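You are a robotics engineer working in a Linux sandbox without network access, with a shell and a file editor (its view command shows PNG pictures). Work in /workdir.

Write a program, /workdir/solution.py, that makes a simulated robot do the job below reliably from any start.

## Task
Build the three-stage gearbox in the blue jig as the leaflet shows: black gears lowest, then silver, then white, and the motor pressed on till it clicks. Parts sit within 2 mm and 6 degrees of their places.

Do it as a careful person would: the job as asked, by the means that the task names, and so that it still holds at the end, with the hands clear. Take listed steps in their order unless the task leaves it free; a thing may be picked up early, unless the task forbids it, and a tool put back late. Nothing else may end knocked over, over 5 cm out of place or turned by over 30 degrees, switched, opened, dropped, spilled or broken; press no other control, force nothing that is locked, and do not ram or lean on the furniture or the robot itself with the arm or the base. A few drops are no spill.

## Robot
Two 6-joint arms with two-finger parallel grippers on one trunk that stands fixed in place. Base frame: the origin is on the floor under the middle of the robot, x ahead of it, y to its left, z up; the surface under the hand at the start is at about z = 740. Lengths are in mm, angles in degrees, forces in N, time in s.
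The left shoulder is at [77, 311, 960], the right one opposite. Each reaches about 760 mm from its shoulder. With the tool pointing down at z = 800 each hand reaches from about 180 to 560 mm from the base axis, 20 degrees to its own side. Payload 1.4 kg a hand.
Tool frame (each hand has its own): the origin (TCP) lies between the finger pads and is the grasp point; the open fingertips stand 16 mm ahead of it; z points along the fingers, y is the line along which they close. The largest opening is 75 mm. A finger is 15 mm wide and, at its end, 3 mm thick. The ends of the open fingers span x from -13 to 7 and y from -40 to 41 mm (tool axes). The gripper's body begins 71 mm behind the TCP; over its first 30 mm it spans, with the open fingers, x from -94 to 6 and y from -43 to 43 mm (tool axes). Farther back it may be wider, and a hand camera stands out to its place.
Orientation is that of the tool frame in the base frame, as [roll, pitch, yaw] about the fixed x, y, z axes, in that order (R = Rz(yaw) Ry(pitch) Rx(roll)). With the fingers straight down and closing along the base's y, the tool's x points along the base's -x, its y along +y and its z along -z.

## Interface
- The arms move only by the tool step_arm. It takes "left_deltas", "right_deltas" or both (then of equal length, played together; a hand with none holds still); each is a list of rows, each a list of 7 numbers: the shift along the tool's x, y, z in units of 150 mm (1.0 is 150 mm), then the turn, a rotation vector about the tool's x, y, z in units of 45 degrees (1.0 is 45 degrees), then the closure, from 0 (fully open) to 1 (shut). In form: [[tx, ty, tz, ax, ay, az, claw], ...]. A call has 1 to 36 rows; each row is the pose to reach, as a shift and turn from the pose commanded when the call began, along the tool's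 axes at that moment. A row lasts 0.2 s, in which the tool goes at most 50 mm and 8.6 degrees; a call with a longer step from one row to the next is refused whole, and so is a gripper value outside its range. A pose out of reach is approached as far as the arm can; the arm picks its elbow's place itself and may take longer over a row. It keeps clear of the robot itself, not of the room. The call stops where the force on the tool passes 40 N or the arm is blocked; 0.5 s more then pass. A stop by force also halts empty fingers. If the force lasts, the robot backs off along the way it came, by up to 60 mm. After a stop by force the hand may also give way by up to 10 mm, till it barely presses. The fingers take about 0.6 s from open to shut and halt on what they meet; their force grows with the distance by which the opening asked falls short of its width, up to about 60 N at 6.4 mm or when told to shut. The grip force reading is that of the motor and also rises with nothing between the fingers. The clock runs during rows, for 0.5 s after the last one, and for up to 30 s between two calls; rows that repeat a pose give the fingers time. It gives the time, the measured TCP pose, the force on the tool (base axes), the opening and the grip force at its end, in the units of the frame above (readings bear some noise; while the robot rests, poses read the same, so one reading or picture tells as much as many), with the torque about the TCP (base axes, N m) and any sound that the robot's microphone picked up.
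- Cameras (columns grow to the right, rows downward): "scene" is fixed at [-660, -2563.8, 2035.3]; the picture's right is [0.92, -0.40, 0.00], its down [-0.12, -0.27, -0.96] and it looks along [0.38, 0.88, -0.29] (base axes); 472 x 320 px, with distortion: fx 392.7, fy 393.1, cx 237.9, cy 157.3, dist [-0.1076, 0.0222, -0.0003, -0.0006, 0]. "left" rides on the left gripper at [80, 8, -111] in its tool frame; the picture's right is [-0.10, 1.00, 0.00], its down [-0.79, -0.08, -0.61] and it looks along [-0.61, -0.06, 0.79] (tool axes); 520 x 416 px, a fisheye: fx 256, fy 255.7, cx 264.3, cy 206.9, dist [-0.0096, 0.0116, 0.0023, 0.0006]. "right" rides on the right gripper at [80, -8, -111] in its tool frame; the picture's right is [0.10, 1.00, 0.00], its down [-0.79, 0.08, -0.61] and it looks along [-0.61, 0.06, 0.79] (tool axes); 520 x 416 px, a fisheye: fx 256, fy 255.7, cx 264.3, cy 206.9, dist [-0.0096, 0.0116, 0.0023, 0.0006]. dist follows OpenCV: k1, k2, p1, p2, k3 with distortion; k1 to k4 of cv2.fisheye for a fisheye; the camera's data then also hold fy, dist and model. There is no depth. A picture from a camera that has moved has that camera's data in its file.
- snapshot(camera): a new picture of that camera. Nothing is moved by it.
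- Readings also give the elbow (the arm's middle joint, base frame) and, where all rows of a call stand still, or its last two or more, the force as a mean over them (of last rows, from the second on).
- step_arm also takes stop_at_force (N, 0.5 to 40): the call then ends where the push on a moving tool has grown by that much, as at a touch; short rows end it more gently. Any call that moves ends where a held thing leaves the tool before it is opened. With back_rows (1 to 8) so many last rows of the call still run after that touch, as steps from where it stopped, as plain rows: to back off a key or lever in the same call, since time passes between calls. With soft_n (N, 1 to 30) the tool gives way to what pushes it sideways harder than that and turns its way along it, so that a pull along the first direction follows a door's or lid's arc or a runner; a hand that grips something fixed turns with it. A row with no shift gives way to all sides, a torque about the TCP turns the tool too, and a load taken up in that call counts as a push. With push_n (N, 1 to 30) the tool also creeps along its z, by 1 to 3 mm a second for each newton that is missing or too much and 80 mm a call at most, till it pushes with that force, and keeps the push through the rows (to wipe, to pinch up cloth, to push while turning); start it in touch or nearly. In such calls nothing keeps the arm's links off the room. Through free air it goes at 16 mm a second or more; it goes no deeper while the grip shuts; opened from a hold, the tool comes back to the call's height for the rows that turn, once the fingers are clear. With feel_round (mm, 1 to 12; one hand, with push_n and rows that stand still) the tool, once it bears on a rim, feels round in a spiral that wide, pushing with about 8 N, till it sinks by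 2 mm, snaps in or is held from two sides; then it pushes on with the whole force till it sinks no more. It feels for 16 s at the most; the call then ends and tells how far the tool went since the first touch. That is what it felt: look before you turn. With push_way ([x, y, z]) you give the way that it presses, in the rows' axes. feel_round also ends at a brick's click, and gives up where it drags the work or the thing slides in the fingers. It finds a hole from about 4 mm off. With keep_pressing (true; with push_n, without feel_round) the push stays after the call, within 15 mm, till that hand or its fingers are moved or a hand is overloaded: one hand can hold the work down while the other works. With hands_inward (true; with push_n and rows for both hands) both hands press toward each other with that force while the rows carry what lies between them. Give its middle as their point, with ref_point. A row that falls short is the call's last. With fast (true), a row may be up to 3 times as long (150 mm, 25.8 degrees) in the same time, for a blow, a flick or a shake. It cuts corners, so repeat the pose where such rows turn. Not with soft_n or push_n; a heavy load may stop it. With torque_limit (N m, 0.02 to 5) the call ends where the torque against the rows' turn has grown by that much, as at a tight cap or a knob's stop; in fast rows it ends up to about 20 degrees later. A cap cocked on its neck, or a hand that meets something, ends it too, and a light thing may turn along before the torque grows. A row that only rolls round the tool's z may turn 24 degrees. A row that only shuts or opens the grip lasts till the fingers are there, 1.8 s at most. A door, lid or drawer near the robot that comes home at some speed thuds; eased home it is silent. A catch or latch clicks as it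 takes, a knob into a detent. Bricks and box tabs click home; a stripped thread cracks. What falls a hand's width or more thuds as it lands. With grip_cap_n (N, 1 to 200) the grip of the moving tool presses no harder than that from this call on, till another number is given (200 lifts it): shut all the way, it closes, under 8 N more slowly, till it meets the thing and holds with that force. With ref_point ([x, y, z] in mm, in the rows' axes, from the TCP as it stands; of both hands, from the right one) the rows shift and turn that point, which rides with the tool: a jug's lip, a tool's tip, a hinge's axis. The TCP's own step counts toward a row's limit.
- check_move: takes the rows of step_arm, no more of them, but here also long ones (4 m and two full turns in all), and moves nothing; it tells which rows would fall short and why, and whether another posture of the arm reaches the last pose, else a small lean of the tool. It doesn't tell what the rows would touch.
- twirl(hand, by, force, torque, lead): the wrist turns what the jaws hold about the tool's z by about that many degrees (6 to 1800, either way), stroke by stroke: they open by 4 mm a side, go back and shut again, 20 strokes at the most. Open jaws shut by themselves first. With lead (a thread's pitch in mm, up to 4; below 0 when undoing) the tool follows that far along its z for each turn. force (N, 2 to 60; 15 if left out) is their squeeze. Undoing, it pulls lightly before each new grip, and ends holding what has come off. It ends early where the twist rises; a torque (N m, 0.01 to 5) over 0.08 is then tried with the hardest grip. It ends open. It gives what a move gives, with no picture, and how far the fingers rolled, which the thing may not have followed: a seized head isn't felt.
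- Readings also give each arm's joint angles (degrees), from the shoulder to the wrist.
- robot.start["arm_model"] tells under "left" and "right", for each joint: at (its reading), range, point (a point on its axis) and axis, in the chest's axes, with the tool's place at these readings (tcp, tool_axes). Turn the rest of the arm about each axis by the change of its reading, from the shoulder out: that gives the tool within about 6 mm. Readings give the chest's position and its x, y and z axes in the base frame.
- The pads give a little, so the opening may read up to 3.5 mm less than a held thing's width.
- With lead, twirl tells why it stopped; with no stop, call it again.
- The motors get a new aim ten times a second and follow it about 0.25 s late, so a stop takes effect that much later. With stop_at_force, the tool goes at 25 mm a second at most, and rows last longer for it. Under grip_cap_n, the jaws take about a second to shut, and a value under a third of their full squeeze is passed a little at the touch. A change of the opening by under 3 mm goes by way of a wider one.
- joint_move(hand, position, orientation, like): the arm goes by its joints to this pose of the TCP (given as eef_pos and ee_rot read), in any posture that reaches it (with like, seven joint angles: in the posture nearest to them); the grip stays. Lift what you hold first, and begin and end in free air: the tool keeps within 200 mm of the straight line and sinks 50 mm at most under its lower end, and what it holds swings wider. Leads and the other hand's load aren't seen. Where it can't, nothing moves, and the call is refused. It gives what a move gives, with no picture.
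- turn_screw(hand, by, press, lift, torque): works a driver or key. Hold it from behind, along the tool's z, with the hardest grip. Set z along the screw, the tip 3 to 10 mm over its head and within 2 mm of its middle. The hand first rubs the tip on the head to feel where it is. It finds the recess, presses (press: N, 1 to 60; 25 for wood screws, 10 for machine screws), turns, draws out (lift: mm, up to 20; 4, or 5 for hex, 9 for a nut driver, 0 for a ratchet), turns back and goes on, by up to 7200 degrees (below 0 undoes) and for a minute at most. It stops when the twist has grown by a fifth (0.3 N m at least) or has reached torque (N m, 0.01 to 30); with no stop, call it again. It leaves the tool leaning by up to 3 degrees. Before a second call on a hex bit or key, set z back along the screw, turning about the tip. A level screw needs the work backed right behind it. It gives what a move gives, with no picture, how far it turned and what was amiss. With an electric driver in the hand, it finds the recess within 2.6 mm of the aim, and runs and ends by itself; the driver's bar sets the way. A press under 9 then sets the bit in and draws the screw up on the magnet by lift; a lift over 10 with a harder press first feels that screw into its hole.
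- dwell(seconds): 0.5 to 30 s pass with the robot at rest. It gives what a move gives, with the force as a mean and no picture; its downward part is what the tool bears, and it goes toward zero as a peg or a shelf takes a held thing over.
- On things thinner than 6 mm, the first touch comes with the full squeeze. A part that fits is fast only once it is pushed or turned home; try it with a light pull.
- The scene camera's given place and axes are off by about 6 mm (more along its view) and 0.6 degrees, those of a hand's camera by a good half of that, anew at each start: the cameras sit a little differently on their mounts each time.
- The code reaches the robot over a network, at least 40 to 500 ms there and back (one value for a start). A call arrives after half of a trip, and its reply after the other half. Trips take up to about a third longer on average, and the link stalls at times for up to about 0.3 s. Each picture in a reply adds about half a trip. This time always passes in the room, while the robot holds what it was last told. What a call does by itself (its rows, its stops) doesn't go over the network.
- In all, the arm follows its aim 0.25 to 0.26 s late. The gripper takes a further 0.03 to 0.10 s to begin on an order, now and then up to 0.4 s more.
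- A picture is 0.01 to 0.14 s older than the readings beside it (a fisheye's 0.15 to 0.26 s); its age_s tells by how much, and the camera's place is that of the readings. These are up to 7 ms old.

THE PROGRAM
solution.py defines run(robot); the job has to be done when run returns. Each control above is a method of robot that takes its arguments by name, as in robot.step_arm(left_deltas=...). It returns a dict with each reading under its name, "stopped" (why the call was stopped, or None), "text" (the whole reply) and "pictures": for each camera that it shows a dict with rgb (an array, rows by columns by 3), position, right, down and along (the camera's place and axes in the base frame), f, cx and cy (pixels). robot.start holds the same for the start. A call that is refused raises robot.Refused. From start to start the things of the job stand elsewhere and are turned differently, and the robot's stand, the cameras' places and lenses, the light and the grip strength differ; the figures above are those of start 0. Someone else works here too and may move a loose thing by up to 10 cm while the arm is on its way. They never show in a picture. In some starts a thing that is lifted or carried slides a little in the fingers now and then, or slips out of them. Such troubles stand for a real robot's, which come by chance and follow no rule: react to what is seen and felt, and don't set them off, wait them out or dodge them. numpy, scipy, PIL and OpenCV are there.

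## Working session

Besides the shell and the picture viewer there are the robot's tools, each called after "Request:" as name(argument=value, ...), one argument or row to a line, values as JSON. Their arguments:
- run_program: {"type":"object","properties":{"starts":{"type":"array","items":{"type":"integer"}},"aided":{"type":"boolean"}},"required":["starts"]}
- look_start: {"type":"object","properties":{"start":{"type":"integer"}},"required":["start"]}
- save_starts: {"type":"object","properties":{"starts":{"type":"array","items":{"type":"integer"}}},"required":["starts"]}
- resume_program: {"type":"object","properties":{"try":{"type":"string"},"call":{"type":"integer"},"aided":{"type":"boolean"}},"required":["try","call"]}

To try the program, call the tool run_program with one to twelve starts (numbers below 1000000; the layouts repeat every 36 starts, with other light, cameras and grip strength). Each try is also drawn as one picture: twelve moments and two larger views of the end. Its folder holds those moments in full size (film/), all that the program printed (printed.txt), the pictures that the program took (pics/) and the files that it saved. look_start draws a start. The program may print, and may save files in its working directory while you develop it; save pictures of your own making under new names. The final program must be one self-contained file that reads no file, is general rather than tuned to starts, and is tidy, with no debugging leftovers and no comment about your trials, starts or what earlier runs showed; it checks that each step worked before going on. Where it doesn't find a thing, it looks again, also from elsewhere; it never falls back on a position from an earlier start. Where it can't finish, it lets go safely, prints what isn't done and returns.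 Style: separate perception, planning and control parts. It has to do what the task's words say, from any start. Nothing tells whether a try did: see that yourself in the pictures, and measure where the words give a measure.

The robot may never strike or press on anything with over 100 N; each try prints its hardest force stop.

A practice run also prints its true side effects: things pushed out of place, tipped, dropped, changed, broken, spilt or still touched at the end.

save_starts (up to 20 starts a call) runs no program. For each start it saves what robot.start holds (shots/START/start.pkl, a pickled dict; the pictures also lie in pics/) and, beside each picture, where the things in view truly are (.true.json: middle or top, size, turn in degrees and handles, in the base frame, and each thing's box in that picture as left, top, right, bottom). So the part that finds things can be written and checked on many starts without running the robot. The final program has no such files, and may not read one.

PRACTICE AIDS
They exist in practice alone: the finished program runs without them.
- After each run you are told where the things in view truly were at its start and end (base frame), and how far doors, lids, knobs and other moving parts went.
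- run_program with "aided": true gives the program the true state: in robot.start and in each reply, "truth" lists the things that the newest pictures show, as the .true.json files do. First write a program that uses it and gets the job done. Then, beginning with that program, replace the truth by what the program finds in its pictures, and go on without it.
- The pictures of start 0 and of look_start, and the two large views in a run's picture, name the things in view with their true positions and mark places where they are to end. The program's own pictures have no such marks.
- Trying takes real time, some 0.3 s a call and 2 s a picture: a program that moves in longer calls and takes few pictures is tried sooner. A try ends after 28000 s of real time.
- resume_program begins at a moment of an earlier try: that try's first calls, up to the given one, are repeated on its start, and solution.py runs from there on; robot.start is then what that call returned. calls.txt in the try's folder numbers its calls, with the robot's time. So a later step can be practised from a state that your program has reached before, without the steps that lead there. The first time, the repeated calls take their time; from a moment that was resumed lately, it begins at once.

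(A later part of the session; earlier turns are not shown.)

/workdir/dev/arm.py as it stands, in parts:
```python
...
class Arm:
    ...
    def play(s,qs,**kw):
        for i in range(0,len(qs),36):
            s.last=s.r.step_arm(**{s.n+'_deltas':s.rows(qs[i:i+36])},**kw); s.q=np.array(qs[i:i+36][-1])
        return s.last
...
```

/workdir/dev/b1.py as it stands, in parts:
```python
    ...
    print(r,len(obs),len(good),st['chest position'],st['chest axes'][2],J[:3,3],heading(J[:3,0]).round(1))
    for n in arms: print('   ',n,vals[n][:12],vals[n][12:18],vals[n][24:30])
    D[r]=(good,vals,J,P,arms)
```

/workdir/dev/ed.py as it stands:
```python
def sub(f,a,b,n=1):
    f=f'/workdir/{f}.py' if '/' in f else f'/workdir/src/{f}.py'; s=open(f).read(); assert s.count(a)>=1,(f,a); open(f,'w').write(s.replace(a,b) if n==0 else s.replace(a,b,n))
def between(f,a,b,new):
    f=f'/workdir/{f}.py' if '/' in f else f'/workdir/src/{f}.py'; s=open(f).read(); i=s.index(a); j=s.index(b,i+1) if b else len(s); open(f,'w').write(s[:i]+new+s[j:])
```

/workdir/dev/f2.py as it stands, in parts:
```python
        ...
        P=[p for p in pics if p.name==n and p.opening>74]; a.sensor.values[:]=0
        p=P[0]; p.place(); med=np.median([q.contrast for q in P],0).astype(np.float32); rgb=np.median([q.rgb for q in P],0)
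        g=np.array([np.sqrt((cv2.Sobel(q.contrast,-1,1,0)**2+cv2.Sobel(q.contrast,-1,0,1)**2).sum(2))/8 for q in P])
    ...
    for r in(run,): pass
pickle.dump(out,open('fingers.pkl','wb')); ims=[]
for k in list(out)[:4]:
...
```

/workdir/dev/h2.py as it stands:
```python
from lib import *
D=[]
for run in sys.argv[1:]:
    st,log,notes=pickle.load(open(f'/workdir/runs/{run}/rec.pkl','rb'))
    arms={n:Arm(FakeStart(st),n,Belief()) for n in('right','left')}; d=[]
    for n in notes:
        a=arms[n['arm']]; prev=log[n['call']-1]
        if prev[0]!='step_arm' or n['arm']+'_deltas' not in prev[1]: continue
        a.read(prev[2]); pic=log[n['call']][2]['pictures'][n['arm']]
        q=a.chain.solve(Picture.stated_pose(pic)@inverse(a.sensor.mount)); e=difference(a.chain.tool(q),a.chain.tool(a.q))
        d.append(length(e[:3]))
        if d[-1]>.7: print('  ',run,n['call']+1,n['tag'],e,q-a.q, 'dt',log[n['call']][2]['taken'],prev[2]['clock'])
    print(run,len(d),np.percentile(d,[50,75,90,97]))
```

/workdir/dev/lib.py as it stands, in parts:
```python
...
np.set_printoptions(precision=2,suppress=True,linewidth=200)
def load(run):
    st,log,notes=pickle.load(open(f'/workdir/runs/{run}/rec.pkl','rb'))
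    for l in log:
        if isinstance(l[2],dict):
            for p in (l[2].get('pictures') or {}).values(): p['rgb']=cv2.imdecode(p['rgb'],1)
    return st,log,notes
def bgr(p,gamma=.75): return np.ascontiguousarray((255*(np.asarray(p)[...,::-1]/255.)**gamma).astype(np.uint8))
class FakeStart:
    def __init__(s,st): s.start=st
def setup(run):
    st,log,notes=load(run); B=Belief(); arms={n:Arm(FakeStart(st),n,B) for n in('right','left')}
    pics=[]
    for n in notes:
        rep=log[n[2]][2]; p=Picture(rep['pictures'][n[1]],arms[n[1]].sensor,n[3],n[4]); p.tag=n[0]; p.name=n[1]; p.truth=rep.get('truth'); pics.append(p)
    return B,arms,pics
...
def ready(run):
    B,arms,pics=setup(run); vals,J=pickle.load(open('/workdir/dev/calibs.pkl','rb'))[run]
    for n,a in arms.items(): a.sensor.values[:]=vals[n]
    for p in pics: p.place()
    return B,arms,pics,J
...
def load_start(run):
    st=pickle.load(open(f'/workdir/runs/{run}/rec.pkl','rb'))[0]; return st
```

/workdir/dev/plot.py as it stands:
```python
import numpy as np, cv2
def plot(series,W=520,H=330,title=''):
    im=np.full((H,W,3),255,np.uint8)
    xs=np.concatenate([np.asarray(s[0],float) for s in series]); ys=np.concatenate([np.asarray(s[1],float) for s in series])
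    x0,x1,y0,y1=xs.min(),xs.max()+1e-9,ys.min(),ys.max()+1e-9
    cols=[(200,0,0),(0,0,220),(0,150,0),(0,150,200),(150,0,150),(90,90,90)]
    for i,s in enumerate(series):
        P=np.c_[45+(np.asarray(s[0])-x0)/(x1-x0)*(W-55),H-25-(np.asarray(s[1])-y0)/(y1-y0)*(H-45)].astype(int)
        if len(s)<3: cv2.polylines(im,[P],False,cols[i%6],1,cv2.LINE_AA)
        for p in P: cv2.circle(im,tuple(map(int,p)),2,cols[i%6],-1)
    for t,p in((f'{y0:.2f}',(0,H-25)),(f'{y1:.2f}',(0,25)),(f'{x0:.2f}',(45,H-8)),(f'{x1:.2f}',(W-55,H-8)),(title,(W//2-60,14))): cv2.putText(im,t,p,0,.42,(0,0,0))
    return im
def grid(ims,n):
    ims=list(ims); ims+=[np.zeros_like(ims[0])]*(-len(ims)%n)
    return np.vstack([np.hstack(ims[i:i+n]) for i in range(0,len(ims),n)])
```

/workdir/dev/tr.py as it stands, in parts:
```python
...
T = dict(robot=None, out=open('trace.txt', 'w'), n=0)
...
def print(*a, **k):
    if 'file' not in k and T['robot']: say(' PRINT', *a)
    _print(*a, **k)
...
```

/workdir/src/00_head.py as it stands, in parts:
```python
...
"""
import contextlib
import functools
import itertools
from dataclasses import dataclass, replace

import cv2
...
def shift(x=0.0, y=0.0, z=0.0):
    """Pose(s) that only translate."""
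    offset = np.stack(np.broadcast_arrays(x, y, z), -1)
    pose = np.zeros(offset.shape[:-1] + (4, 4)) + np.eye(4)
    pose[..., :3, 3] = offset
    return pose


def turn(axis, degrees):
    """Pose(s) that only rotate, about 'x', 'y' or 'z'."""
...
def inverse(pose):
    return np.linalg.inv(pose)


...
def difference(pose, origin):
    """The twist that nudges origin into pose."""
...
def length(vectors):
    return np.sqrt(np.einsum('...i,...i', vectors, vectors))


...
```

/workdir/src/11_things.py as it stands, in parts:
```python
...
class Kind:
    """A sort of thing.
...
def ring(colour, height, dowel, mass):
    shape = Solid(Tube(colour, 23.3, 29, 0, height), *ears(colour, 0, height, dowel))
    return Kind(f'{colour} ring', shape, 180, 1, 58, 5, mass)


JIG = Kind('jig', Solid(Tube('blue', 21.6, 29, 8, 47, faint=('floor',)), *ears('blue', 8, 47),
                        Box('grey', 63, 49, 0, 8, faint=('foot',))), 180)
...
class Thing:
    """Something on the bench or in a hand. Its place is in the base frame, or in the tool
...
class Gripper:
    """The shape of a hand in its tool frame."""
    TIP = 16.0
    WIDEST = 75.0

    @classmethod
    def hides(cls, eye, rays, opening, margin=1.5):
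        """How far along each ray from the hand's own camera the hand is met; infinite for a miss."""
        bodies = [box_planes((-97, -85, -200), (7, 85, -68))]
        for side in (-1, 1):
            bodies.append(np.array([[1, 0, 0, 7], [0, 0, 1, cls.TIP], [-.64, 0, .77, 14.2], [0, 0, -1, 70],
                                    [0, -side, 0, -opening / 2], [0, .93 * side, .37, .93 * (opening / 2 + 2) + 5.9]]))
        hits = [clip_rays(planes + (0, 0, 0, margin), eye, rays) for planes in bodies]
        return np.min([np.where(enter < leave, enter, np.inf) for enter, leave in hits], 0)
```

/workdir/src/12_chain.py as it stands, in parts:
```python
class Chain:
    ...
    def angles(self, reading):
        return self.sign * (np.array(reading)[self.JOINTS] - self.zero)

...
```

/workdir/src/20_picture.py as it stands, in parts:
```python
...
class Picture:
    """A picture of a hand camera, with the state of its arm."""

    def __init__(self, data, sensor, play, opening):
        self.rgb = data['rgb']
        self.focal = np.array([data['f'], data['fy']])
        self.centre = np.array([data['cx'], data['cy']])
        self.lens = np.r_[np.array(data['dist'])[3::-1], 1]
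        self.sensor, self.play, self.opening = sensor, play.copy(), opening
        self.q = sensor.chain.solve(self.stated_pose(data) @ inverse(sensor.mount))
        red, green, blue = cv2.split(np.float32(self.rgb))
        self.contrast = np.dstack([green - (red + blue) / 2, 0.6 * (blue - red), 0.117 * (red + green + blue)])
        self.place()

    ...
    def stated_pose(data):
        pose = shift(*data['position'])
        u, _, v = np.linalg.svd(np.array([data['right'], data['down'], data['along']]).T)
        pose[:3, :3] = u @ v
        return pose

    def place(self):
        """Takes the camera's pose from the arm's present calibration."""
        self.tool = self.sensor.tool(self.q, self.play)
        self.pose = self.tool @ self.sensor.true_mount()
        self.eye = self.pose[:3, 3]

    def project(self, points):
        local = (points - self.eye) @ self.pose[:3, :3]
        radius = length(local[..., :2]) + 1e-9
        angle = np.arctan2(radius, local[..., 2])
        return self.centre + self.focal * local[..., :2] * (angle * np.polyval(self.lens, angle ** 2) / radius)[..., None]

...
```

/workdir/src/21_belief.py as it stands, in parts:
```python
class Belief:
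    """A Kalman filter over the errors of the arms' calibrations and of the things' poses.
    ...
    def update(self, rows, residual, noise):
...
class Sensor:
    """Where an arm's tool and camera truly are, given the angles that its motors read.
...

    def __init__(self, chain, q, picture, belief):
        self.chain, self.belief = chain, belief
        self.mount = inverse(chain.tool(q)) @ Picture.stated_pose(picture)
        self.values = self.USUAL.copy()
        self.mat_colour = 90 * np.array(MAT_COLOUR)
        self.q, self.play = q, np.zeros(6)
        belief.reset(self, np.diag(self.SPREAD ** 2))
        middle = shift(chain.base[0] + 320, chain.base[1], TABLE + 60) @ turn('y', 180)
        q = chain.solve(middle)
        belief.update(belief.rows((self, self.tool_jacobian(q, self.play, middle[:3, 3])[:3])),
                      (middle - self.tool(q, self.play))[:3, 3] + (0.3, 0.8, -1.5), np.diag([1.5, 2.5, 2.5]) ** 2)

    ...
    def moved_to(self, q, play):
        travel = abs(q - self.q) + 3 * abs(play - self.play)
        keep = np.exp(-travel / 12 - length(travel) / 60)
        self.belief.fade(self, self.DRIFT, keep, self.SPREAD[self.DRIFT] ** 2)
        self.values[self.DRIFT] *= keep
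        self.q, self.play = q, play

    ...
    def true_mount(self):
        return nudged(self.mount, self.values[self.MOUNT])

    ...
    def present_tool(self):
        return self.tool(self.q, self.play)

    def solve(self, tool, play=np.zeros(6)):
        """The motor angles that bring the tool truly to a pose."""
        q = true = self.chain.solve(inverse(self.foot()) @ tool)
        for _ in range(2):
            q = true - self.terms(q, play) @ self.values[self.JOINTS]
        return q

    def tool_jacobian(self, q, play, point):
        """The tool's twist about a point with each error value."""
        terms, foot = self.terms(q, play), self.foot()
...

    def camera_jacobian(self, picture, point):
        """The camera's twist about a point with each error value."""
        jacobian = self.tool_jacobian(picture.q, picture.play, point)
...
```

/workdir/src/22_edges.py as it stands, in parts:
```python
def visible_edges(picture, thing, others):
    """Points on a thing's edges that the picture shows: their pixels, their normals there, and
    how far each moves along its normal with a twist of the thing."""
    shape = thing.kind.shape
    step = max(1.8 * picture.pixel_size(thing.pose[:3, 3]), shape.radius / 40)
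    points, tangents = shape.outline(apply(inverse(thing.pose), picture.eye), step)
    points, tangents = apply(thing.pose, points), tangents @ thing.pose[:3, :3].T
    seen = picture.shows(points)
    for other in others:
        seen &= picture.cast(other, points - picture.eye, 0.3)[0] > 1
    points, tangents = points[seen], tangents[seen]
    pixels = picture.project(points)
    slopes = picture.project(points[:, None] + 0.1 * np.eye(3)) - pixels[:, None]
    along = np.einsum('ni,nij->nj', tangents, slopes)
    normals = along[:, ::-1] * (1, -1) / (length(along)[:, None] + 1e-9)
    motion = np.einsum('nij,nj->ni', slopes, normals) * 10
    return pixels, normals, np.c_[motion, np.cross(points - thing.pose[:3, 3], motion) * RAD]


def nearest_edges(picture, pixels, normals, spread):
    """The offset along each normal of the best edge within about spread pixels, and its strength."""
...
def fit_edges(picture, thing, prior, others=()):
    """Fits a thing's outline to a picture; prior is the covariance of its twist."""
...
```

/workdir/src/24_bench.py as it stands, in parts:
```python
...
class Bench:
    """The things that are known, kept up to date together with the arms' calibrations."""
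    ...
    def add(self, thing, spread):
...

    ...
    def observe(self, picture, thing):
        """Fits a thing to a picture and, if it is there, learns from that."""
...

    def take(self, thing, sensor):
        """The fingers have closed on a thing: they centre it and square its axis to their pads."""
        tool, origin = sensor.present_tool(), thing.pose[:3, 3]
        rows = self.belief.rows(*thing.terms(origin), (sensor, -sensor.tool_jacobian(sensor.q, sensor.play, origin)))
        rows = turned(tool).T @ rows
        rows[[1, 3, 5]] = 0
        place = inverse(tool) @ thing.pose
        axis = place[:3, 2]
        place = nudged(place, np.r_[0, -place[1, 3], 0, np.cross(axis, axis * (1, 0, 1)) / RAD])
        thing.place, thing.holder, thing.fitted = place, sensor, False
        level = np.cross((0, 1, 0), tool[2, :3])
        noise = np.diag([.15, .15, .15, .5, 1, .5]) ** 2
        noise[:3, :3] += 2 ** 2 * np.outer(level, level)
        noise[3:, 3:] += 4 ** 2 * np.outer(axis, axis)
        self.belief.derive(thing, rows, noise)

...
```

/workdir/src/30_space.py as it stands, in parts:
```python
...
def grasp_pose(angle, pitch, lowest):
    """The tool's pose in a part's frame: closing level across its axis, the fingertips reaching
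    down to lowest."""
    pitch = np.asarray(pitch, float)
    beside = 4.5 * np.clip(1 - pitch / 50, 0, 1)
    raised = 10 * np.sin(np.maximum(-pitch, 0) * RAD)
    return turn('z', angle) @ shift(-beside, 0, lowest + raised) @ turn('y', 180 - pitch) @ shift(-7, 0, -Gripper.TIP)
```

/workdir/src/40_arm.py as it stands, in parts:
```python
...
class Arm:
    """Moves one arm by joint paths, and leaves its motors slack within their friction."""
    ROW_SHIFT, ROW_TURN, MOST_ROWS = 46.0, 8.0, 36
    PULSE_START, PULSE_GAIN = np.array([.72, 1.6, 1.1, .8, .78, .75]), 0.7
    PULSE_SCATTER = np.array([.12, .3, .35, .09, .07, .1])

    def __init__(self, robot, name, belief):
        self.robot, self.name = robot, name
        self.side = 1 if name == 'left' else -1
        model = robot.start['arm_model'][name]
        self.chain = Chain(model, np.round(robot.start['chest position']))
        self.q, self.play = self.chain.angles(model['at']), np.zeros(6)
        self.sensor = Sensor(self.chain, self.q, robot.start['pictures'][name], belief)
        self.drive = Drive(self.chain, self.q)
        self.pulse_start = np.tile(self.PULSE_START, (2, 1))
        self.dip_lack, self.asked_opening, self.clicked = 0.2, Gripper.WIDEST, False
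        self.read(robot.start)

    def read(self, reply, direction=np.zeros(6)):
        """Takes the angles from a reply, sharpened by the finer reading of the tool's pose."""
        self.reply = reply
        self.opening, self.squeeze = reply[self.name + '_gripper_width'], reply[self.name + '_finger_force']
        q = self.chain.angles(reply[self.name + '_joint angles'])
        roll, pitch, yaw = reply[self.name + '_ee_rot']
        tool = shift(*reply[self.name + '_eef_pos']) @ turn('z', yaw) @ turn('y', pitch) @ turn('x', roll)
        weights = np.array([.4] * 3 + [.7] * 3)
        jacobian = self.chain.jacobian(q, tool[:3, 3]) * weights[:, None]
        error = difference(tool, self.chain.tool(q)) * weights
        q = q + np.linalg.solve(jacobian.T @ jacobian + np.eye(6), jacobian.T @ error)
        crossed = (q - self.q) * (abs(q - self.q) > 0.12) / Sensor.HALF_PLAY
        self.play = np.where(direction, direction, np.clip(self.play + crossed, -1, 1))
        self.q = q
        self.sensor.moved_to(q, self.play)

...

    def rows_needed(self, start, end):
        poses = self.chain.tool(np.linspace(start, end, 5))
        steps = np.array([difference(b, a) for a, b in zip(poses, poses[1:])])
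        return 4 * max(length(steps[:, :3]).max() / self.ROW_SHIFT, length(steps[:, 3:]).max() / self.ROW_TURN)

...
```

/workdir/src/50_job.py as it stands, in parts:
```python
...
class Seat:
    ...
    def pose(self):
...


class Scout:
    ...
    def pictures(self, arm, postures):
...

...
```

```bash
cd /workdir/dev
python3 - <<'E'
from ed import *
sub('21_belief','def __init__(self, chain, q, picture, belief):\n        self.chain, self.belief = chain, belief\n        self.mount = inverse(chain.tool(q)) @ Picture.stated_pose(picture)','def __init__(self, chain, q, mount, belief):\n        self.chain, self.mount, self.belief = chain, mount, belief')
sub('40_arm',"self.sensor = Sensor(self.chain, self.q, robot.start['pictures'][name], belief)","mount = inverse(self.stated_tool(robot.start)) @ Picture.stated_pose(robot.start['pictures'][name])\n        self.sensor = Sensor(self.chain, self.q, mount, belief)")
between('40_arm','    def read(self','    def rows_needed','''    def stated_tool(self, reply):
        roll, pitch, yaw = reply[self.name + '_ee_rot']
        return shift(*reply[self.name + '_eef_pos']) @ turn('z', yaw) @ turn('y', pitch) @ turn('x', roll)

    def read(self, reply, direction=np.zeros(6)):
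        self.reply = reply
        self.opening, self.squeeze = reply[self.name + '_gripper_width'], reply[self.name + '_finger_force']
        self.arrive(self.stated_tool(reply), self.chain.angles(reply[self.name + '_joint angles']), direction)

    def arrive(self, tool, q, direction=np.zeros(6)):
        """Takes the angles from the tool's stated pose, keeping to q where that leaves them vague."""
        weights = np.array([2] * 3 + [3] * 3)
        jacobian = self.chain.jacobian(q, tool[:3, 3]) * weights[:, None]
        error = difference(tool, self.chain.tool(q)) * weights
        q = q + np.linalg.solve(jacobian.T @ jacobian + np.eye(6), jacobian.T @ error)
        crossed = (q - self.q) * (abs(q - self.q) > 0.12) / Sensor.HALF_PLAY
        self.play = np.where(direction, direction, np.clip(self.play + crossed, -1, 1))
        self.q = q
        self.sensor.moved_to(q, self.play)

    def tool(self):
        """Where the tool truly is."""
        return self.sensor.present_tool()

    def picture(self):
        """A picture taken at rest: it is older than its readings, and a joint may still creep."""
        for _ in range(3):
            time.sleep(self.PICTURE_AGE)
            data, before = self.robot.snapshot(camera=self.name)['pictures'][self.name], self.tool()
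            self.arrive(Picture.stated_pose(data) @ inverse(self.sensor.mount), self.q)
            if length((self.tool() - before)[:3, 3]) < 0.8:
                break
        return Picture(data, self.sensor, self.opening)

''')
sub('40_arm','    ROW_SHIFT, ROW_TURN, MOST_ROWS = 46.0, 8.0, 36\n','    ROW_SHIFT, ROW_TURN, MOST_ROWS = 46.0, 8.0, 36\n    PICTURE_AGE = 0.25\n')
sub('00_head','import itertools\n','import itertools\nimport time\n')
sub('20_picture','def __init__(self, data, sensor, play, opening):','def __init__(self, data, sensor, opening):')
sub('20_picture','''        self.sensor, self.play, self.opening = sensor, play.copy(), opening
        self.q = sensor.chain.solve(self.stated_pose(data) @ inverse(sensor.mount))
''','''        self.sensor, self.q, self.play, self.opening = sensor, sensor.q, sensor.play, opening
''')
s=open('lib.py').read()
s=s.replace("def load(run):","""def mkpic(data,sen,play,opening):
    p=Picture(data,sen,opening); p.q=sen.chain.solve(Picture.stated_pose(data)@inverse(sen.mount)); p.play=play; p.place(); return p
def load(run):""").replace("p=Picture(rep['pictures']","p=mkpic(rep['pictures']")
open('lib.py','w').write(s)
E
grep -l "Picture(" *.py | tr '\n' ' '; sed -i 's/p=Picture(/p=mkpic(/' i1.py d1.py
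sed -i "s/        if d\[-1\]>.7.*//" h2.py; timeout 500 python3 h2.py 025_start1 025_start3 025_start20 025_start18 025_start0| cut -c1-190; cat i1.py
```

```text
i1.py lib.py p1.py v4.py 025_start1 154 [0.63 0.77 1.06 1.5 ]
025_start3 159 [0.45 0.67 1.12 1.8 ]
025_start20 331 [0.56 0.9  1.36 1.92]
025_start18 87 [0.51 0.7  0.92 1.41]
025_start0 258 [0.5  0.64 0.77 0.88]
from lib import *
import copy
def scene(run,start=None):
    """yields (bench, picture, note) for each noted picture with the things known at that time"""
    st,log,notes=load(run); st0=load(start)[0] if start else st
    for n in notes:
        if not isinstance(n,dict) or 'known' not in n: continue
        def make(n=n):
            b=Bench(); a=Arm(FakeStart(st0),n['arm'],b.belief); s=a.sensor; s.values=n['values'].copy(); b.belief.reset(s,np.diag((Sensor.SPREAD*.03)**2))
            p=mkpic(log[n['call']][2]['pictures'][n['arm']],s,n['play'],n['opening']); s.q,s.play=p.q,p.play; p.truth=log[n['call']][2].get('truth'); p.call=n['call']
            b.table.widen([[200,-700],[900,-700],[900,700],[200,700]])
            for k,T,held,fitted in n['known']:
                t=b.add(Thing(KINDS[k],inverse(s.present_tool())@T if held else T,s if held else None,fitted=fitted),[.3]*6 if fitted or KINDS[k] not in PARTS else Bench.UPRIGHT)
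            return b,p
        yield n,make
if __name__=='__main__':
    ims=[]
    for run in sys.argv[1:]:
        for n,make in scene(run):
            if n['tag']!='inspect' or not n['things']: continue
            b,p=make(); kind=KINDS[n['things'][0][0]]; f=Finder(b,[p]); at=n['things'][0][1][:3,3]
            found=sorted(f.find([kind]),key=lambda t:length(t.middle()-at))
            if not found: print(run,p.call,'none'); continue
            t=found[0]; g=f.adopted[t]; s=''
            keep=t.place
            for r,pl in [(r,r.thing.place) for r in g.rivals][:0]:
                t.place=pl; b.belief.reset(t,np.diag((Bench.UPRIGHT if r.upright else Bench.TILTED)**2)); fit=b.fit(p,t); s+=' [%.0f/%.0f %.0f>%.0f d%.2f s%.2f n%d]'%(tilt_of(r.thing.place),heading(r.thing.place[:3,0]),r.gain,heading(fit.pose[:3,0]),r.density,fit.support,fit.count)
            f.sharpen(t); u=min([u for u in p.truth if KN.get(u['name']) is kind],key=lambda u:length(t.middle()-u['centre']))
            print(run,p.call,kind.name,'true yaw %.0f tilt %.0f'%(u['yaw'],u['tilt']),'-> %.0f %.0f'%(heading(t.pose[:3,0]),tilt_of(t.pose)),s)
            ims.append(draw(p,[t],3 if kind.shape.radius<20 else 1.875,50 if kind.shape.radius<20 else 80,text=f'{run} {p.call}'))
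    cv2.imwrite('/workdir/view/a.png',grid(ims,5))
```

```bash
cd /workdir/dev; cat > h2.py <<'E'
from lib import *
for run in sys.argv[1:]:
    st,log,notes=pickle.load(open(f'/workdir/runs/{run}/rec.pkl','rb'))
    arms={n:Arm(FakeStart(st),n,Belief()) for n in('right','left')}; D={n:[] for n in arms}
    for n in notes:
        a=arms[n['arm']]; prev=log[n['call']-1]
        if prev[0]!='step_arm' or n['arm']+'_deltas' not in prev[1]: continue
        pic=log[n['call']][2]['pictures'][n['arm']]; T=a.stated_tool(prev[2])
        D[n['arm']].append(np.r_[difference(inverse(T)@Picture.stated_pose(pic),a.sensor.mount),difference(T,a.chain.tool(a.chain.angles(prev[2][a.name+'_joint angles'])))])
    for n,d in D.items():
        d=np.array(d); m=np.median(d,0); s=1.48*np.median(abs(d-m),0); print(run,n,len(d),m[:6],s[:6],'| fk',m[6:9],s[6:9])
print(pic['position'],pic['right'])
E
timeout 500 python3 h2.py 025_start1 025_start3 025_start20 | cut -c1-190
```

```text
025_start1 right 139 [-0.42  0.04  0.13 -0.01 -0.04 -0.02] [0.23 0.27 0.16 0.05 0.04 0.04] | fk [-0.04 -0.06  0.03] [0.24 0.27 0.25]
025_start1 left 15 [-0.07 -0.24 -0.49  0.    0.04  0.03] [0.22 0.6  0.51 0.03 0.04 0.03] | fk [ 0.04  0.08 -0.03] [0.25 0.26 0.23]
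025_start3 right 110 [ 0.12  0.01 -0.02  0.08 -0.07  0.06] [0.17 0.18 0.2  0.04 0.05 0.03] | fk [-0.06 -0.02  0.08] [0.26 0.35 0.36]
025_start3 left 49 [ 0.42 -0.34 -0.09  0.06  0.    0.01] [0.32 0.37 0.27 0.04 0.06 0.04] | fk [-0.   -0.09 -0.  ] [0.3  0.29 0.28]
025_start20 right 172 [-0.26 -0.14 -0.12 -0.04  0.02  0.04] [0.21 0.32 0.2  0.06 0.05 0.04] | fk [-0.01 -0.03 -0.02] [0.24 0.28 0.3 ]
025_start20 left 159 [ 0.4   0.19  0.06 -0.04  0.03 -0.04] [0.37 0.84 0.22 0.04 0.09 0.04] | fk [-0.   -0.05 -0.01] [0.24 0.26 0.32]
[ 244.7  443.9 1042.4] [-0.5   0.86  0.01]
```

```bash
cd /workdir/dev; cat > h2.py <<'E'
from lib import *
for run in sys.argv[1:]:
    st,log,notes=pickle.load(open(f'/workdir/runs/{run}/rec.pkl','rb'))
    arms={n:Arm(FakeStart(st),n,Belief()) for n in('right','left')}; D={n:[] for n in arms}
    for n in notes:
        a=arms[n['arm']]; prev=log[n['call']-1]
        if prev[0]!='step_arm' or n['arm']+'_deltas' not in prev[1]: continue
        pic=log[n['call']][2]['pictures'][n['arm']]; T=a.stated_tool(prev[2])
        D[n['arm']].append((T[:3,:3],np.array(pic['position'])-T[:3,3],T[:3,3]))
    for n,d in D.items():
        A=np.vstack([np.c_[R,np.eye(3)] for R,_,_ in d]); y=np.concatenate([v for _,v,_ in d]); w=np.ones(len(y))
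        for _ in range(5):
            x=np.linalg.solve(A.T*w@A+np.diag([0,0,0,.3,.3,.3]),A.T*w@y); r=y-A@x; w=1/(1+(r/.3)**2)
        print(run,n,len(d),'mount',x[:3],'start',arms[n].sensor.mount[:3,3],'base',x[3:],'res',1.48*np.median(abs(r.reshape(-1,3)),0))
    print('chest',st['chest position'],np.array(st['chest axes'][0])*1000)
E
timeout 500 python3 h2.py 025_start1 025_start3 025_start20 025_start0 | cut -c1-190
```

```text
025_start1 right 139 mount [  80.44   -7.85 -110.89] start [  81.06   -7.63 -111.15] base [-0.35  0.2   0.08] res [0.19 0.25 0.15]
025_start1 left 15 mount [  80.47    7.88 -110.82] start [  81.27    8.61 -110.65] base [-0.7   0.89 -0.02] res [0.19 0.23 0.15]
chest [0.1, -0.1, 959.8] [1000.    -0.2    0. ]
025_start3 right 110 mount [  80.41   -7.93 -110.92] start [  80.34   -7.65 -110.94] base [-0.2   0.26  0.02] res [0.19 0.18 0.2 ]
025_start3 left 49 mount [  80.48    7.95 -110.63] start [  80.5     8.84 -110.89] base [-0.35  0.75  0.13] res [0.18 0.25 0.22]
chest [0.0, 0.0, 959.9] [1000.    -0.2    0. ]
025_start20 right 172 mount [  80.45   -7.84 -110.84] start [  80.27   -7.65 -110.76] base [0.43 0.27 0.13] res [0.19 0.18 0.2 ]
025_start20 left 159 mount [  80.4     7.86 -110.89] start [  79.1     8.12 -110.67] base [ 1.19  0.33 -0.18] res [0.19 0.18 0.16]
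chest [0.0, -0.1, 960.2] [1000.    -0.2    0. ]
025_start0 right 20 mount [  80.49   -7.89 -111.03] start [  80.23   -8.41 -111.11] base [ 0.39 -0.24 -0.09] res [0.21 0.15 0.16]
025_start0 left 238 mount [  80.28    7.83 -110.89] start [  80.13    6.98 -110.89] base [ 0.1  -0.96 -0.21] res [0.15 0.17 0.17]
chest [-0.1, 0.2, 959.9] [1000.    -0.2    0. ]
```

```bash
cd /workdir/dev; python3 - <<'E'
from ed import *
between('40_arm','    def read(self','    def tool(self)','''    def read(self, reply, direction=np.zeros(6)):
        """Takes the angles from a reply, sharpened by the finer reading of the tool's pose."""
        self.reply = reply
        self.opening, self.squeeze = reply[self.name + '_gripper_width'], reply[self.name + '_finger_force']
        q, tool = self.chain.angles(reply[self.name + '_joint angles']), self.stated_tool(reply)
        weights = np.array([.4] * 3 + [.7] * 3)
        jacobian = self.chain.jacobian(q, tool[:3, 3]) * weights[:, None]
        error = difference(tool, self.chain.tool(q)) * weights
        q = q + np.linalg.solve(jacobian.T @ jacobian + np.eye(6), jacobian.T @ error)
        crossed = (q - self.q) * (abs(q - self.q) > 0.12) / Sensor.HALF_PLAY
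        self.play = np.where(direction, direction, np.clip(self.play + crossed, -1, 1))
        self.q = q
        self.sensor.moved_to(q, self.play)

''')
between('40_arm','    def picture(self)','    def rows_needed','''    def picture(self):
        """A picture taken once the joints have stopped creeping."""
        for _ in range(3):
            before = self.tool()
            self.read(self.robot.dwell(seconds=0.5))
            if length((self.tool() - before)[:3, 3]) < 0.8:
                break
        return Picture(self.robot.snapshot(camera=self.name)['pictures'][self.name], self.sensor, self.opening)

''')
sub('40_arm','    PICTURE_AGE = 0.25\n','')
sub('00_head','import time\n','')
s=open('lib.py').read()
s=s.replace("""    p=Picture(data,sen,opening); p.q=sen.chain.solve(Picture.stated_pose(data)@inverse(sen.mount)); p.play=play; p.place(); return p""","""    p=Picture(data,sen,opening); p.q=data['q']; p.play=play; p.place(); return p""")
s=s.replace("""            for p in (l[2].get('pictures') or {}).values(): p['rgb']=cv2.imdecode(p['rgb'],1)
""","""            if l[0]!='snapshot' and 'left_eef_pos' in l[2]: last=l[2]
            for n,p in (l[2].get('pictures') or {}).items():
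                p['rgb']=cv2.imdecode(p['rgb'],1)
                if n in arms: arms[n].read(last); p['q']=arms[n].q
""").replace("""    for l in log:
        if isinstance(l[2],dict):""","""    st0=load_start(start) if start else st; arms={n:Arm(FakeStart(st0),n,Belief()) for n in('right','left')}; last=st
    for l in log:
        if isinstance(l[2],dict):""").replace("def load(run):","def load(run,start=None):").replace("st,log,notes=load(run); st0=load(start)[0] if start else st","st,log,notes=load(run,start); st0=load_start(start) if start else st")
open('lib.py','w').write(s)
sub('dev/i1','st,log,notes=load(run); st0=load(start)[0] if start else st','st,log,notes=load(run,start); st0=load_start(start) if start else st')
E
cat > f3.py <<'E'
from lib import *
# fit a shared fingertip template and each run's mount
D=pickle.load(open('fingers.pkl','rb'))
class P(Picture):
    def __init__(s,d): s.contrast=d['contrast']; s.focal,s.centre,s.lens=d['focal'],d['centre'],d['lens']; s.rgb=d['rgb']; s.mount=d['mount'].copy(); s.mount[:3,3]=(80.45,7.87*np.sign(s.mount[1,3]),-110.87); s.o=d['opening']; s.set(np.zeros(3))
    def set(s,m): s.m=m; s.pose=shift(*m)@s.mount; s.eye=s.pose[:3,3]
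def template(th,o):
    a,b,c,d,x0=th; pts=[];tan=[]
    for side in(-1,1):
        for u in np.arange(2,12.1,1): 
            pts+=[(x0,side*(o/2+a+b*u),16-u),(c-d*u/2.5,side*o/2,16-u/2.5)]; tan+=[(0,side*b,-1),(-d,0,-1)]
        for y in(.6,1.0,1.4): pts+=[(x0,side*(o/2+y),16)]*2; tan+=[(0,1,0)]*2
    return np.array(pts,float),np.array(tan,float)
def meas(p,th,spread):
    pts,tan=template(th,p.o); uv=p.project(pts); al=p.project(pts+.1*tan)-uv; n=al[:,::-1]*(1,-1)/length(al)[:,None]
    off,st=nearest_edges(p,uv,n,spread); Jm=-np.einsum('nij,nj->ni',p.project(pts[:,None]+.1*np.eye(3))-uv[:,None],n)*10
    Jt=np.array([((p.project(template(th+.01*e,p.o)[0])-uv)*n).sum(1)*100 for e in np.eye(5)]).T
    return off,st,Jm,Jt,uv
ps=[P(d) for d in D.values()]; th=np.array([2,.3,-3,1.2,4.])
for p in ps:
    best=[]
    for m in itertools.product(np.arange(-8,8.1,1.5),np.arange(-7,7.1,1.5),(-5,0,5)):
        p.set(np.array(m)); off,st,*_=meas(p,th,.8) if 0 else (0,0)
        pts,tan=template(th,p.o); uv=p.project(pts); g=cv2.GaussianBlur(D[list(D)[ps.index(p)]]['grad'],(0,0),.8) if not best else g
        best.append((np.sqrt(cv2.remap(g,np.float32(uv[None]),None,1)).mean(),m))
    p.set(np.array(max(best)[1]))
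for it,spread in enumerate((2,2,1.5,1.5,1,1,1,1)):
    N=5+3*len(ps); H=np.diag([1e-3]*5+[1/9]*(N-5)); g=np.r_[np.zeros(5),-np.concatenate([p.m for p in ps])/9]; res=[]
    for i,p in enumerate(ps):
        off,st,Jm,Jt,uv=meas(p,th,spread); J=np.zeros((len(off),N)); J[:,:5]=Jt; J[:,5+3*i:8+3*i]=Jm; w=np.minimum(st/5,1)/(1+(off/(.6*spread))**2)/.5**2; H+=J.T*w@J; g+=J.T*w@off; res.append(off)
    x=np.linalg.solve(H,g); th=th+x[:5]
    for i,p in enumerate(ps): p.set(p.m+x[5+3*i:8+3*i])
print('th',th,'res',1.48*np.median(abs(np.array(res)),1)); M=np.array([p.m for p in ps]); print(M.mean(0),M.std(0)); cal=pickle.load(open('calibs.pkl','rb'))
K=np.array([cal[r][0][n][6:9] for r,n in D]); print('kf',K.mean(0),K.std(0),'diff',(K-M).std(0),[np.corrcoef(K[:,i],M[:,i])[0,1].round(2) for i in range(3)])
ims=[]
for p in ps[:8]:
    uv=meas(p,th,1)[4]
    for s in(0,1):
        u=uv[s*len(uv)//2:(s+1)*len(uv)//2]; c=u.mean(0).astype(int); h=20
        im=cv2.resize(bgr(p.rgb[c[1]-h:c[1]+h,c[0]-h:c[0]+h],.6),None,fx=5,fy=5,interpolation=cv2.INTER_CUBIC)
        for v in (u-c+h+.5)*5-.5: cv2.circle(im,tuple(np.round(v).astype(int).tolist()),1,(0,0,255),-1)
        ims.append(im[::-1,::-1])
cv2.imwrite('../view/a.png',grid(ims,8))
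E
timeout 550 python3 f3.py
```

```text
th [ 3.26  0.17 -3.78  0.96  5.64] res [0.22 0.21 0.28 0.19 0.12 0.17 0.11 0.09 0.08 0.1  0.15 0.14 0.14 0.18 0.31 0.16 0.23 0.35 0.24 0.2  0.26 0.19 0.15 0.12 0.15 0.22 0.23 0.24]
[ 0.   -0.78  1.48] [2.75 1.71 4.25]
kf [ 1.2  -0.53 -2.2 ] [2.67 1.76 3.63] diff [0.58 0.52 1.77] [np.float64(0.98), np.float64(0.96), np.float64(0.91)]
```

View /workdir/view/a.png

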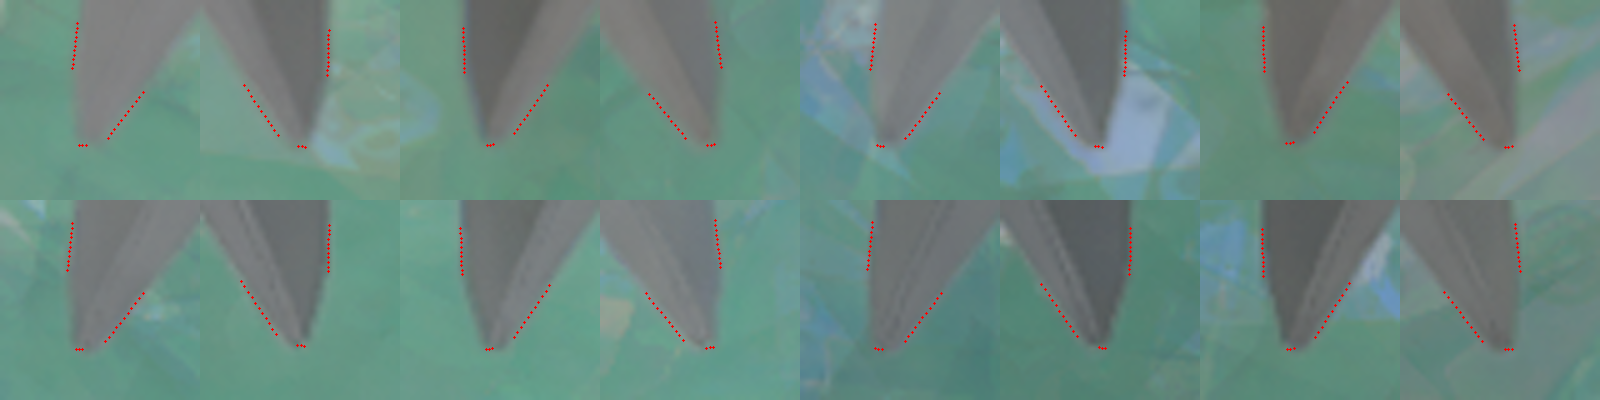

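```bash
cd /workdir/dev; cat > f2.py <<'E'
from lib import *
import gc
out={}
for run in [r for r in sorted(os.listdir('../runs')) if r[:3] in('024','025')]:
    st,log,notes=pickle.load(open(f'/workdir/runs/{run}/rec.pkl','rb'))
    for n in('right','left'):
        a=Arm(FakeStart(st),n,Belief()); N=[x for x in notes if x['arm']==n]; cal=[x for x in N if x['tag']=='pictures' and x['things'] and x['things'][0][0]=='jig']
        for o in(75,29):
            S=[x for x in N if abs(x['opening']-o)<1 and not any(k[2] for k in x['known'])][:14]
            if len(S)<5: continue
            P=[]
            for x in S:
                d=dict(log[x['call']][2]['pictures'][n]); d['rgb']=cv2.imdecode(d['rgb'],1); P.append(Picture(d,a.sensor,o))
            g=np.array([np.sqrt((cv2.Sobel(q.contrast,-1,1,0)**2+cv2.Sobel(q.contrast,-1,0,1)**2).sum(2))/8 for q in P]); p=P[0]
            out[run,n,o]=dict(rgb=np.median([q.rgb for q in P],0).astype(np.uint8),contrast=np.median([q.contrast for q in P],0).astype(np.float32),grad=np.median(g,0).astype(np.float32),mount=a.sensor.mount,focal=p.focal,centre=p.centre,lens=p.lens,n=len(P),opening=np.mean([x['opening'] for x in S]),kf=cal[-1]['values'][6:12],last=N[-1]['values'][6:12])
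    del log; gc.collect()
pickle.dump(out,open('fingers2.pkl','wb')); print([(k[0][4:],k[1][0],v['n']) for k,v in out.items() if k[2]==29])
E
timeout 500 python3 f2.py
cat > f4.py <<'E'
src=open('f3.py').read(); exec(src[:src.index('ps=[P(d)')].replace('fingers.pkl','fingers2.pkl'))
def template(th,o):
    a,b,c,d,x0,y0=th; pts=[];tan=[]
    for side in(-1,1):
        for u in np.arange(2,12.1,1): 
            pts+=[(x0,side*(o/2+a+b*u),16-u)]; tan+=[(0,side*b,-1)]
            if o>50 or side*CAM<0: pts+=[(c-d*u/2.5,side*(o/2+y0),16-u/2.5)]; tan+=[(-d,0,-1)]
        for y in(1,1.5,2): pts+=[(x0,side*(o/2+y),16)]*2; tan+=[(0,1,0)]*2
    return np.array(pts,float),np.array(tan,float)
def meas(p,th,spread):
    global CAM; CAM=p.mount[1,3]
    pts,tan=template(th,p.o); uv=p.project(pts); al=p.project(pts+.1*tan)-uv; n=al[:,::-1]*(1,-1)/length(al)[:,None]
    off,st=nearest_edges(p,uv,n,spread); Jm=-np.einsum('nij,nj->ni',p.project(pts[:,None]+.1*np.eye(3))-uv[:,None],n)*10
    Jt=np.array([((p.project(template(th+.01*e,p.o)[0])-uv)*n).sum(1)*100 for e in np.eye(6)]).T
    return off,st,Jm,Jt,uv
keys=sorted({k[:2] for k in D}); ps={k:P(d) for k,d in D.items()}; th=np.array([3.26,.17,-3.78,.96,5.64,0]); M={}
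for k in keys:
    d=D[k+(75,)]; M[k]=d['kf'][:3]+d['mount'][:3,3]-ps[k+(75,)].mount[:3,3]; d['K']=M[k].copy(); M[k]=M[k]+(-1.2,-.25,3.7)
for it,spread in enumerate((3,2,2,1.5,1.5,1,1,1,1)):
    N=6+3*len(keys); H=np.diag([1e-3]*6+[1/16]*(N-6)); g=np.r_[np.zeros(6),-np.concatenate([M[k] for k in keys])/16]; res=[]
    for k,p in ps.items():
        i=keys.index(k[:2]); p.set(M[k[:2]]); off,st,Jm,Jt,uv=meas(p,th,spread); J=np.zeros((len(off),N)); J[:,:6]=Jt; J[:,6+3*i:9+3*i]=Jm; w=np.minimum(st/5,1)/(1+(off/(.6*spread))**2)/.5**2; H+=J.T*w@J; g+=J.T*w@off; res.append(1.48*np.median(abs(off)))
    x=np.linalg.solve(H,g); th=th+x[:6]
    for i,k in enumerate(keys): M[k]=M[k]+x[6+3*i:9+3*i]
print('th',th,'sd',np.sqrt(np.diag(inverse(H))[:9]),'res',np.percentile(res,[10,50,90,100]))
A=np.array([M[k] for k in keys]); K=np.array([D[k+(75,)]['K'] for k in keys]); print(A.mean(0),A.std(0),'kf-f',(K-A).mean(0),(K-A).std(0))
ray=np.array([-.5,0,.866]); up=np.array([.866,0,.5]); print('ray',((K-A)@ray).round(1),'\nup',((K-A)@up).round(1), '\nf',np.array([D[k+(75,)]['focal'][0] for k in keys]).round())
pickle.dump(M,open('mounts.pkl','wb'))
E
timeout 500 python3 f4.py
```

```text
[('start1', 'r', 14), ('start18', 'r', 14), ('start20', 'r', 14), ('start3', 'r', 14)]
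th [ 2.92  0.18 -5.53  0.9   4.81 -0.08] sd [0.07 0.01 0.92 0.06 0.82 0.08 0.82 0.06 0.31] res [0.13 0.19 0.25 0.57]
[ 0.   -0.78  0.48] [2.57 1.61 3.4 ] kf-f [ 2.39 -0.19 -2.67] [0.65 0.62 1.83]
ray [-4.3 -5.3 -8.9 -2.9 -1.9 -3.5 -4.  -2.2 -2.7 -3.6 -3.6 -3.7 -4.5 -3.4 -0.7 -3.7 -2.  -4.8 -3.5 -1.4 -4.  -2.9 -2.  -4.7] 
up [ 1.6  1.6 -2.9  0.2  1.   0.6 -0.2  1.7  0.6 -0.1  1.4  1.8 -0.6  0.3  2.2  0.7  0.9  0.3  0.9  3.   0.2  1.2  1.2 -0. ] 
f [256. 256. 256. 256. 256. 256. 256. 256. 256. 256. 256. 256. 256. 256. 256. 256. 256. 256. 256. 256. 256. 256. 256. 256.]
```

```bash
cd /workdir/dev; python3 - <<'E'
from ed import *
sub('11_things','''    TIP = 16.0
    WIDEST = 75.0
''','''    TIP, WIDEST = 16.0, 75.0
    CORNER = np.array([5.5, 0, TIP])
''')
sub('11_things','''        return np.min([np.where(enter < leave, enter, np.inf) for enter, leave in hits], 0)
''','''        return np.min([np.where(enter < leave, enter, np.inf) for enter, leave in hits], 0)


class Fingertips:
    """The outline of the ends of the wide open fingers, as their own camera sees them."""
    radius, middle = Gripper.WIDEST / 2, Gripper.CORNER

    def outline(self, eye, step):
        lines = [((0, 3.3, -2), (0, .18, -1), 11), ((-11, 0, -.8), (-.36, 0, -.4), 11), ((0, 1, 0), (0, .2, 0), 6)]
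        points = np.vstack([np.add(start, np.outer(np.arange(count), way)) for start, way, count in lines])
        points += Gripper.CORNER + (0, self.radius, 0)
        tangents = np.vstack([np.tile(way, (count, 1)) for _, way, count in lines])
        return np.vstack([points, points * (1, -1, 1)]), np.vstack([tangents, tangents * (1, -1, 1)])
''')
sub('24_bench','''    def take(self, thing, sensor):''','''    def see_fingers(self, pictures):
        """Learns the camera's mount from the open fingers, which stand out in the median of many pictures."""
        picture, sensor = copy.copy(pictures[-1]), pictures[-1].sensor
        picture.contrast, picture.opening = np.median([other.contrast for other in pictures], 0), 10 * Gripper.WIDEST
        picture.place()
        origin = picture.tool[:3, 3]
        jacobian = sensor.tool_jacobian(picture.q, picture.play, origin) - sensor.camera_jacobian(picture, origin)
        rows = self.belief.rows((sensor, jacobian))
        fit = fit_edges(picture, Thing(Kind('fingers', Fingertips(), 0), picture.tool), self.belief.spread(rows) + self.SLACK)
        if fit.good:
            self.belief.update(rows, fit.measured, fit.noise)
        return fit

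    def take(self, thing, sensor):''')
sub('00_head','import contextlib\n','import contextlib\nimport copy\n')
sub('30_space',"@ shift(-7, 0, -Gripper.TIP)","@ shift(*-Gripper.CORNER)")
E
cat > c9.py <<'E'
from lib import *
import gc
# replay survey + jig calibration (+ fingers)
def cut(run):
    st,log,notes=pickle.load(open(f'/workdir/runs/{run}/rec.pkl','rb')); n=notes[23]['call']+1; first=next(x for x in notes if x['things'])
    os.makedirs(f'/workdir/runs/c{run}',exist_ok=True); pickle.dump((st,log[:n],notes[:24]),open(f'/workdir/runs/c{run}/rec.pkl','wb'))
CAL=[r for r in sorted(os.listdir('/workdir/runs')) if r[:3] in('024','025')]
def replay(run,fingers=True,first=True):
    if not os.path.exists(f'/workdir/runs/c{run}'): cut(run)
    st,log,notes=load('c'+run); b=Bench(); arms={n:Arm(FakeStart(st),n,b.belief) for n in('right','left')}
    P=[mkpic(log[n['call']][2]['pictures'][n['arm']],arms[n['arm']].sensor,n['play'],n['opening']) for n in notes]
    J=next(n for n in notes[::-1] if n['things'])['things'][0][1]; jig=b.add(Thing(JIG,J.copy()),[15,15,.1,.03,.03,7]); F=[]
    if fingers and first: F=[b.see_fingers([p for p in P if p.sensor is a.sensor][:6]) for a in arms.values()]
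    R=[]
    for p,n in zip(P,notes):
        if n['things']: p.sensor.moved_to(p.q,p.play); b.observe(p,jig); R.append(p)
    if fingers and not first: F=[b.see_fingers([p for p in P if p.sensor is a.sensor]) for a in arms.values()]
    return b,arms,jig,R,F
if __name__=='__main__':
    M=pickle.load(open('mounts.pkl','rb'))
    for run in CAL:
        b,arms,jig,R,F=replay(run); s=''
        for (n,a),f in zip(arms.items(),F): s+=' | %.2f/%.0f '%(f.support,f.surprise)+str(a.sensor.true_mount()[:3,3]-(80.45,7.87*a.side,-110.87)-M[run,n])
        r=[]
        for p in R:
            f=b.fit(p,jig,[3,3,3,0,0,0]); ray=jig.middle()-p.eye; r.append(difference(f.pose,jig.pose)[:3]@ray/(ray@ray)*100)
        print(run,s,'scale%% %.2f %.2f'%(np.mean(r),np.std(r)),jig.pose[:2,3])
E
timeout 580 python3 c9.py
```

```text
024_start1  | 1.00/3 [ 1.66  0.07 -1.81] | 1.00/1 [ 0.75  0.22 -0.35] scale% 0.46 1.36 [625.58 139.29]
024_start14  | 1.00/4 [ 0.54  0.01 -0.63] | 1.00/2 [ 1.05  0.05 -0.49] scale% 0.47 2.73 [ 374.43 -111.68]
024_start20  | 0.72/5 [ 3.86  1.7  -5.32] | 0.91/9 [ 0.84 -0.1  -0.  ] scale% -0.22 2.77 [530.47  73.  ]
024_start4  | 1.00/6 [ 0.9   0.05 -0.17] | 0.98/3 [ 1.27 -0.29 -1.15] scale% 1.12 2.82 [272.12 187.4 ]
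025_start0  | 1.00/2 [ 1.04  0.25 -0.44] | 0.98/1 [ 0.81 -0.   -0.11] scale% 0.62 2.21 [687.41 369.38]
025_start1  | 1.00/2 [ 1.06  0.1  -0.69] | 1.00/1 [ 0.73  0.21 -0.23] scale% -0.45 1.62 [594.91 137.73]
025_start14  | 1.00/4 [ 0.69  0.09 -0.85] | 1.00/3 [ 1.12 -0.02 -0.72] scale% -0.37 3.57 [ 376.47 -107.07]
025_start18  | 1.00/2 [ 0.64 -0.04 -0.06] | 1.00/1 [ 0.57 -0.13  0.05] scale% -0.19 2.11 [ 583.31 -106.15]
025_start20  | 0.75/5 [ 4.07  1.68 -5.42] | 0.59/13 [-8.9  -5.93 -1.4 ] scale% 0.09 3.06 [530.45  71.51]
025_start3  | 1.00/2 [ 0.79  0.21 -0.23] | 1.00/1 [ 0.86  0.04 -0.2 ] scale% 0.74 1.94 [516.23 216.9 ]
025_start4  | 1.00/5 [ 0.93  0.08 -0.32] | 0.99/2 [ 1.18 -0.12 -0.7 ] scale% 1.66 2.23 [269.57 187.36]
025_start7  | 1.00/1 [ 0.69 -0.17 -0.22] | 1.00/3 [ 0.85  0.09 -0.15] scale% 0.03 0.84 [571.24 240.92]
```

```bash
cd /workdir/dev; python3 - <<'E'
s=open('lib.py').read()
s=s.replace("""            if l[0]!='snapshot' and 'left_eef_pos' in l[2]: last=l[2]
""","""            for n in arms:
                if n+'_eef_pos' in l[2]: last[n]=l[2]
""").replace("arms[n].read(last);","arms[n].read(last[n]);").replace("; last=st\n","; last=dict(left=st,right=st)\n")
open('lib.py','w').write(s)
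E
sed -i 's/b,arms,jig,R,F=replay(run); s=/b,arms,jig,R,F=replay(run,first=False); s=/' c9.py; timeout 580 python3 c9.py
```

```text
024_start1  | 0.90/4 [ 0.99  0.44 -0.51] | 0.90/2 [ 1.38  0.4  -1.69] scale% 0.62 1.84 [625.58 139.29]
024_start14  | 0.94/7 [ 1.55  0.33 -2.35] | 1.00/2 [ 0.94 -0.1  -0.31] scale% 0.76 2.67 [ 395.01 -107.9 ]
024_start20  | 0.74/4 [ 4.21  1.75 -5.77] | 0.86/11 [ 0.93 -0.25 -1.43] scale% -0.32 2.10 [530.47  73.  ]
024_start4  | 0.95/5 [ 0.9   0.07 -0.39] | 0.69/7 [ 3.07  0.6  -4.37] scale% 2.28 2.61 [272.12 187.4 ]
025_start0  | 1.00/2 [ 1.08  0.21 -0.68] | 0.91/4 [ 1.34 -0.05 -1.35] scale% 0.45 1.32 [687.09 369.55]
025_start1  | 0.95/1 [ 0.8   0.31 -0.62] | 0.91/1 [ 1.15  0.25 -0.66] scale% -0.70 1.34 [591.25 130.4 ]
025_start14  | 0.81/8 [ 1.78  0.37 -2.91] | 1.00/2 [ 1.   -0.03 -0.84] scale% -0.06 2.80 [ 396.39 -106.87]
025_start18  | 0.99/2 [ 0.57 -0.11 -0.02] | 0.96/2 [ 0.72 -0.07  0.11] scale% 0.19 2.03 [ 587.37 -115.26]
025_start20  | 0.82/5 [ 4.2   1.71 -5.59] | 0.93/11 [ 0.8  -0.3  -1.19] scale% 0.33 2.69 [530.45  71.51]
025_start3  | 1.00/3 [ 0.81  0.14 -0.11] | 1.00/2 [ 0.89  0.15 -0.17] scale% 0.35 1.04 [519.45 213.71]
025_start4  | 0.98/5 [ 0.92  0.05 -0.42] | 0.69/7 [ 2.48  0.29 -3.8 ] scale% 1.40 1.90 [269.57 187.36]
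025_start7  | 1.00/1 [ 0.76 -0.14 -0.36] | 0.80/3 [ 2.23 -0.39 -2.61] scale% 0.52 2.91 [561.66 217.74]
```

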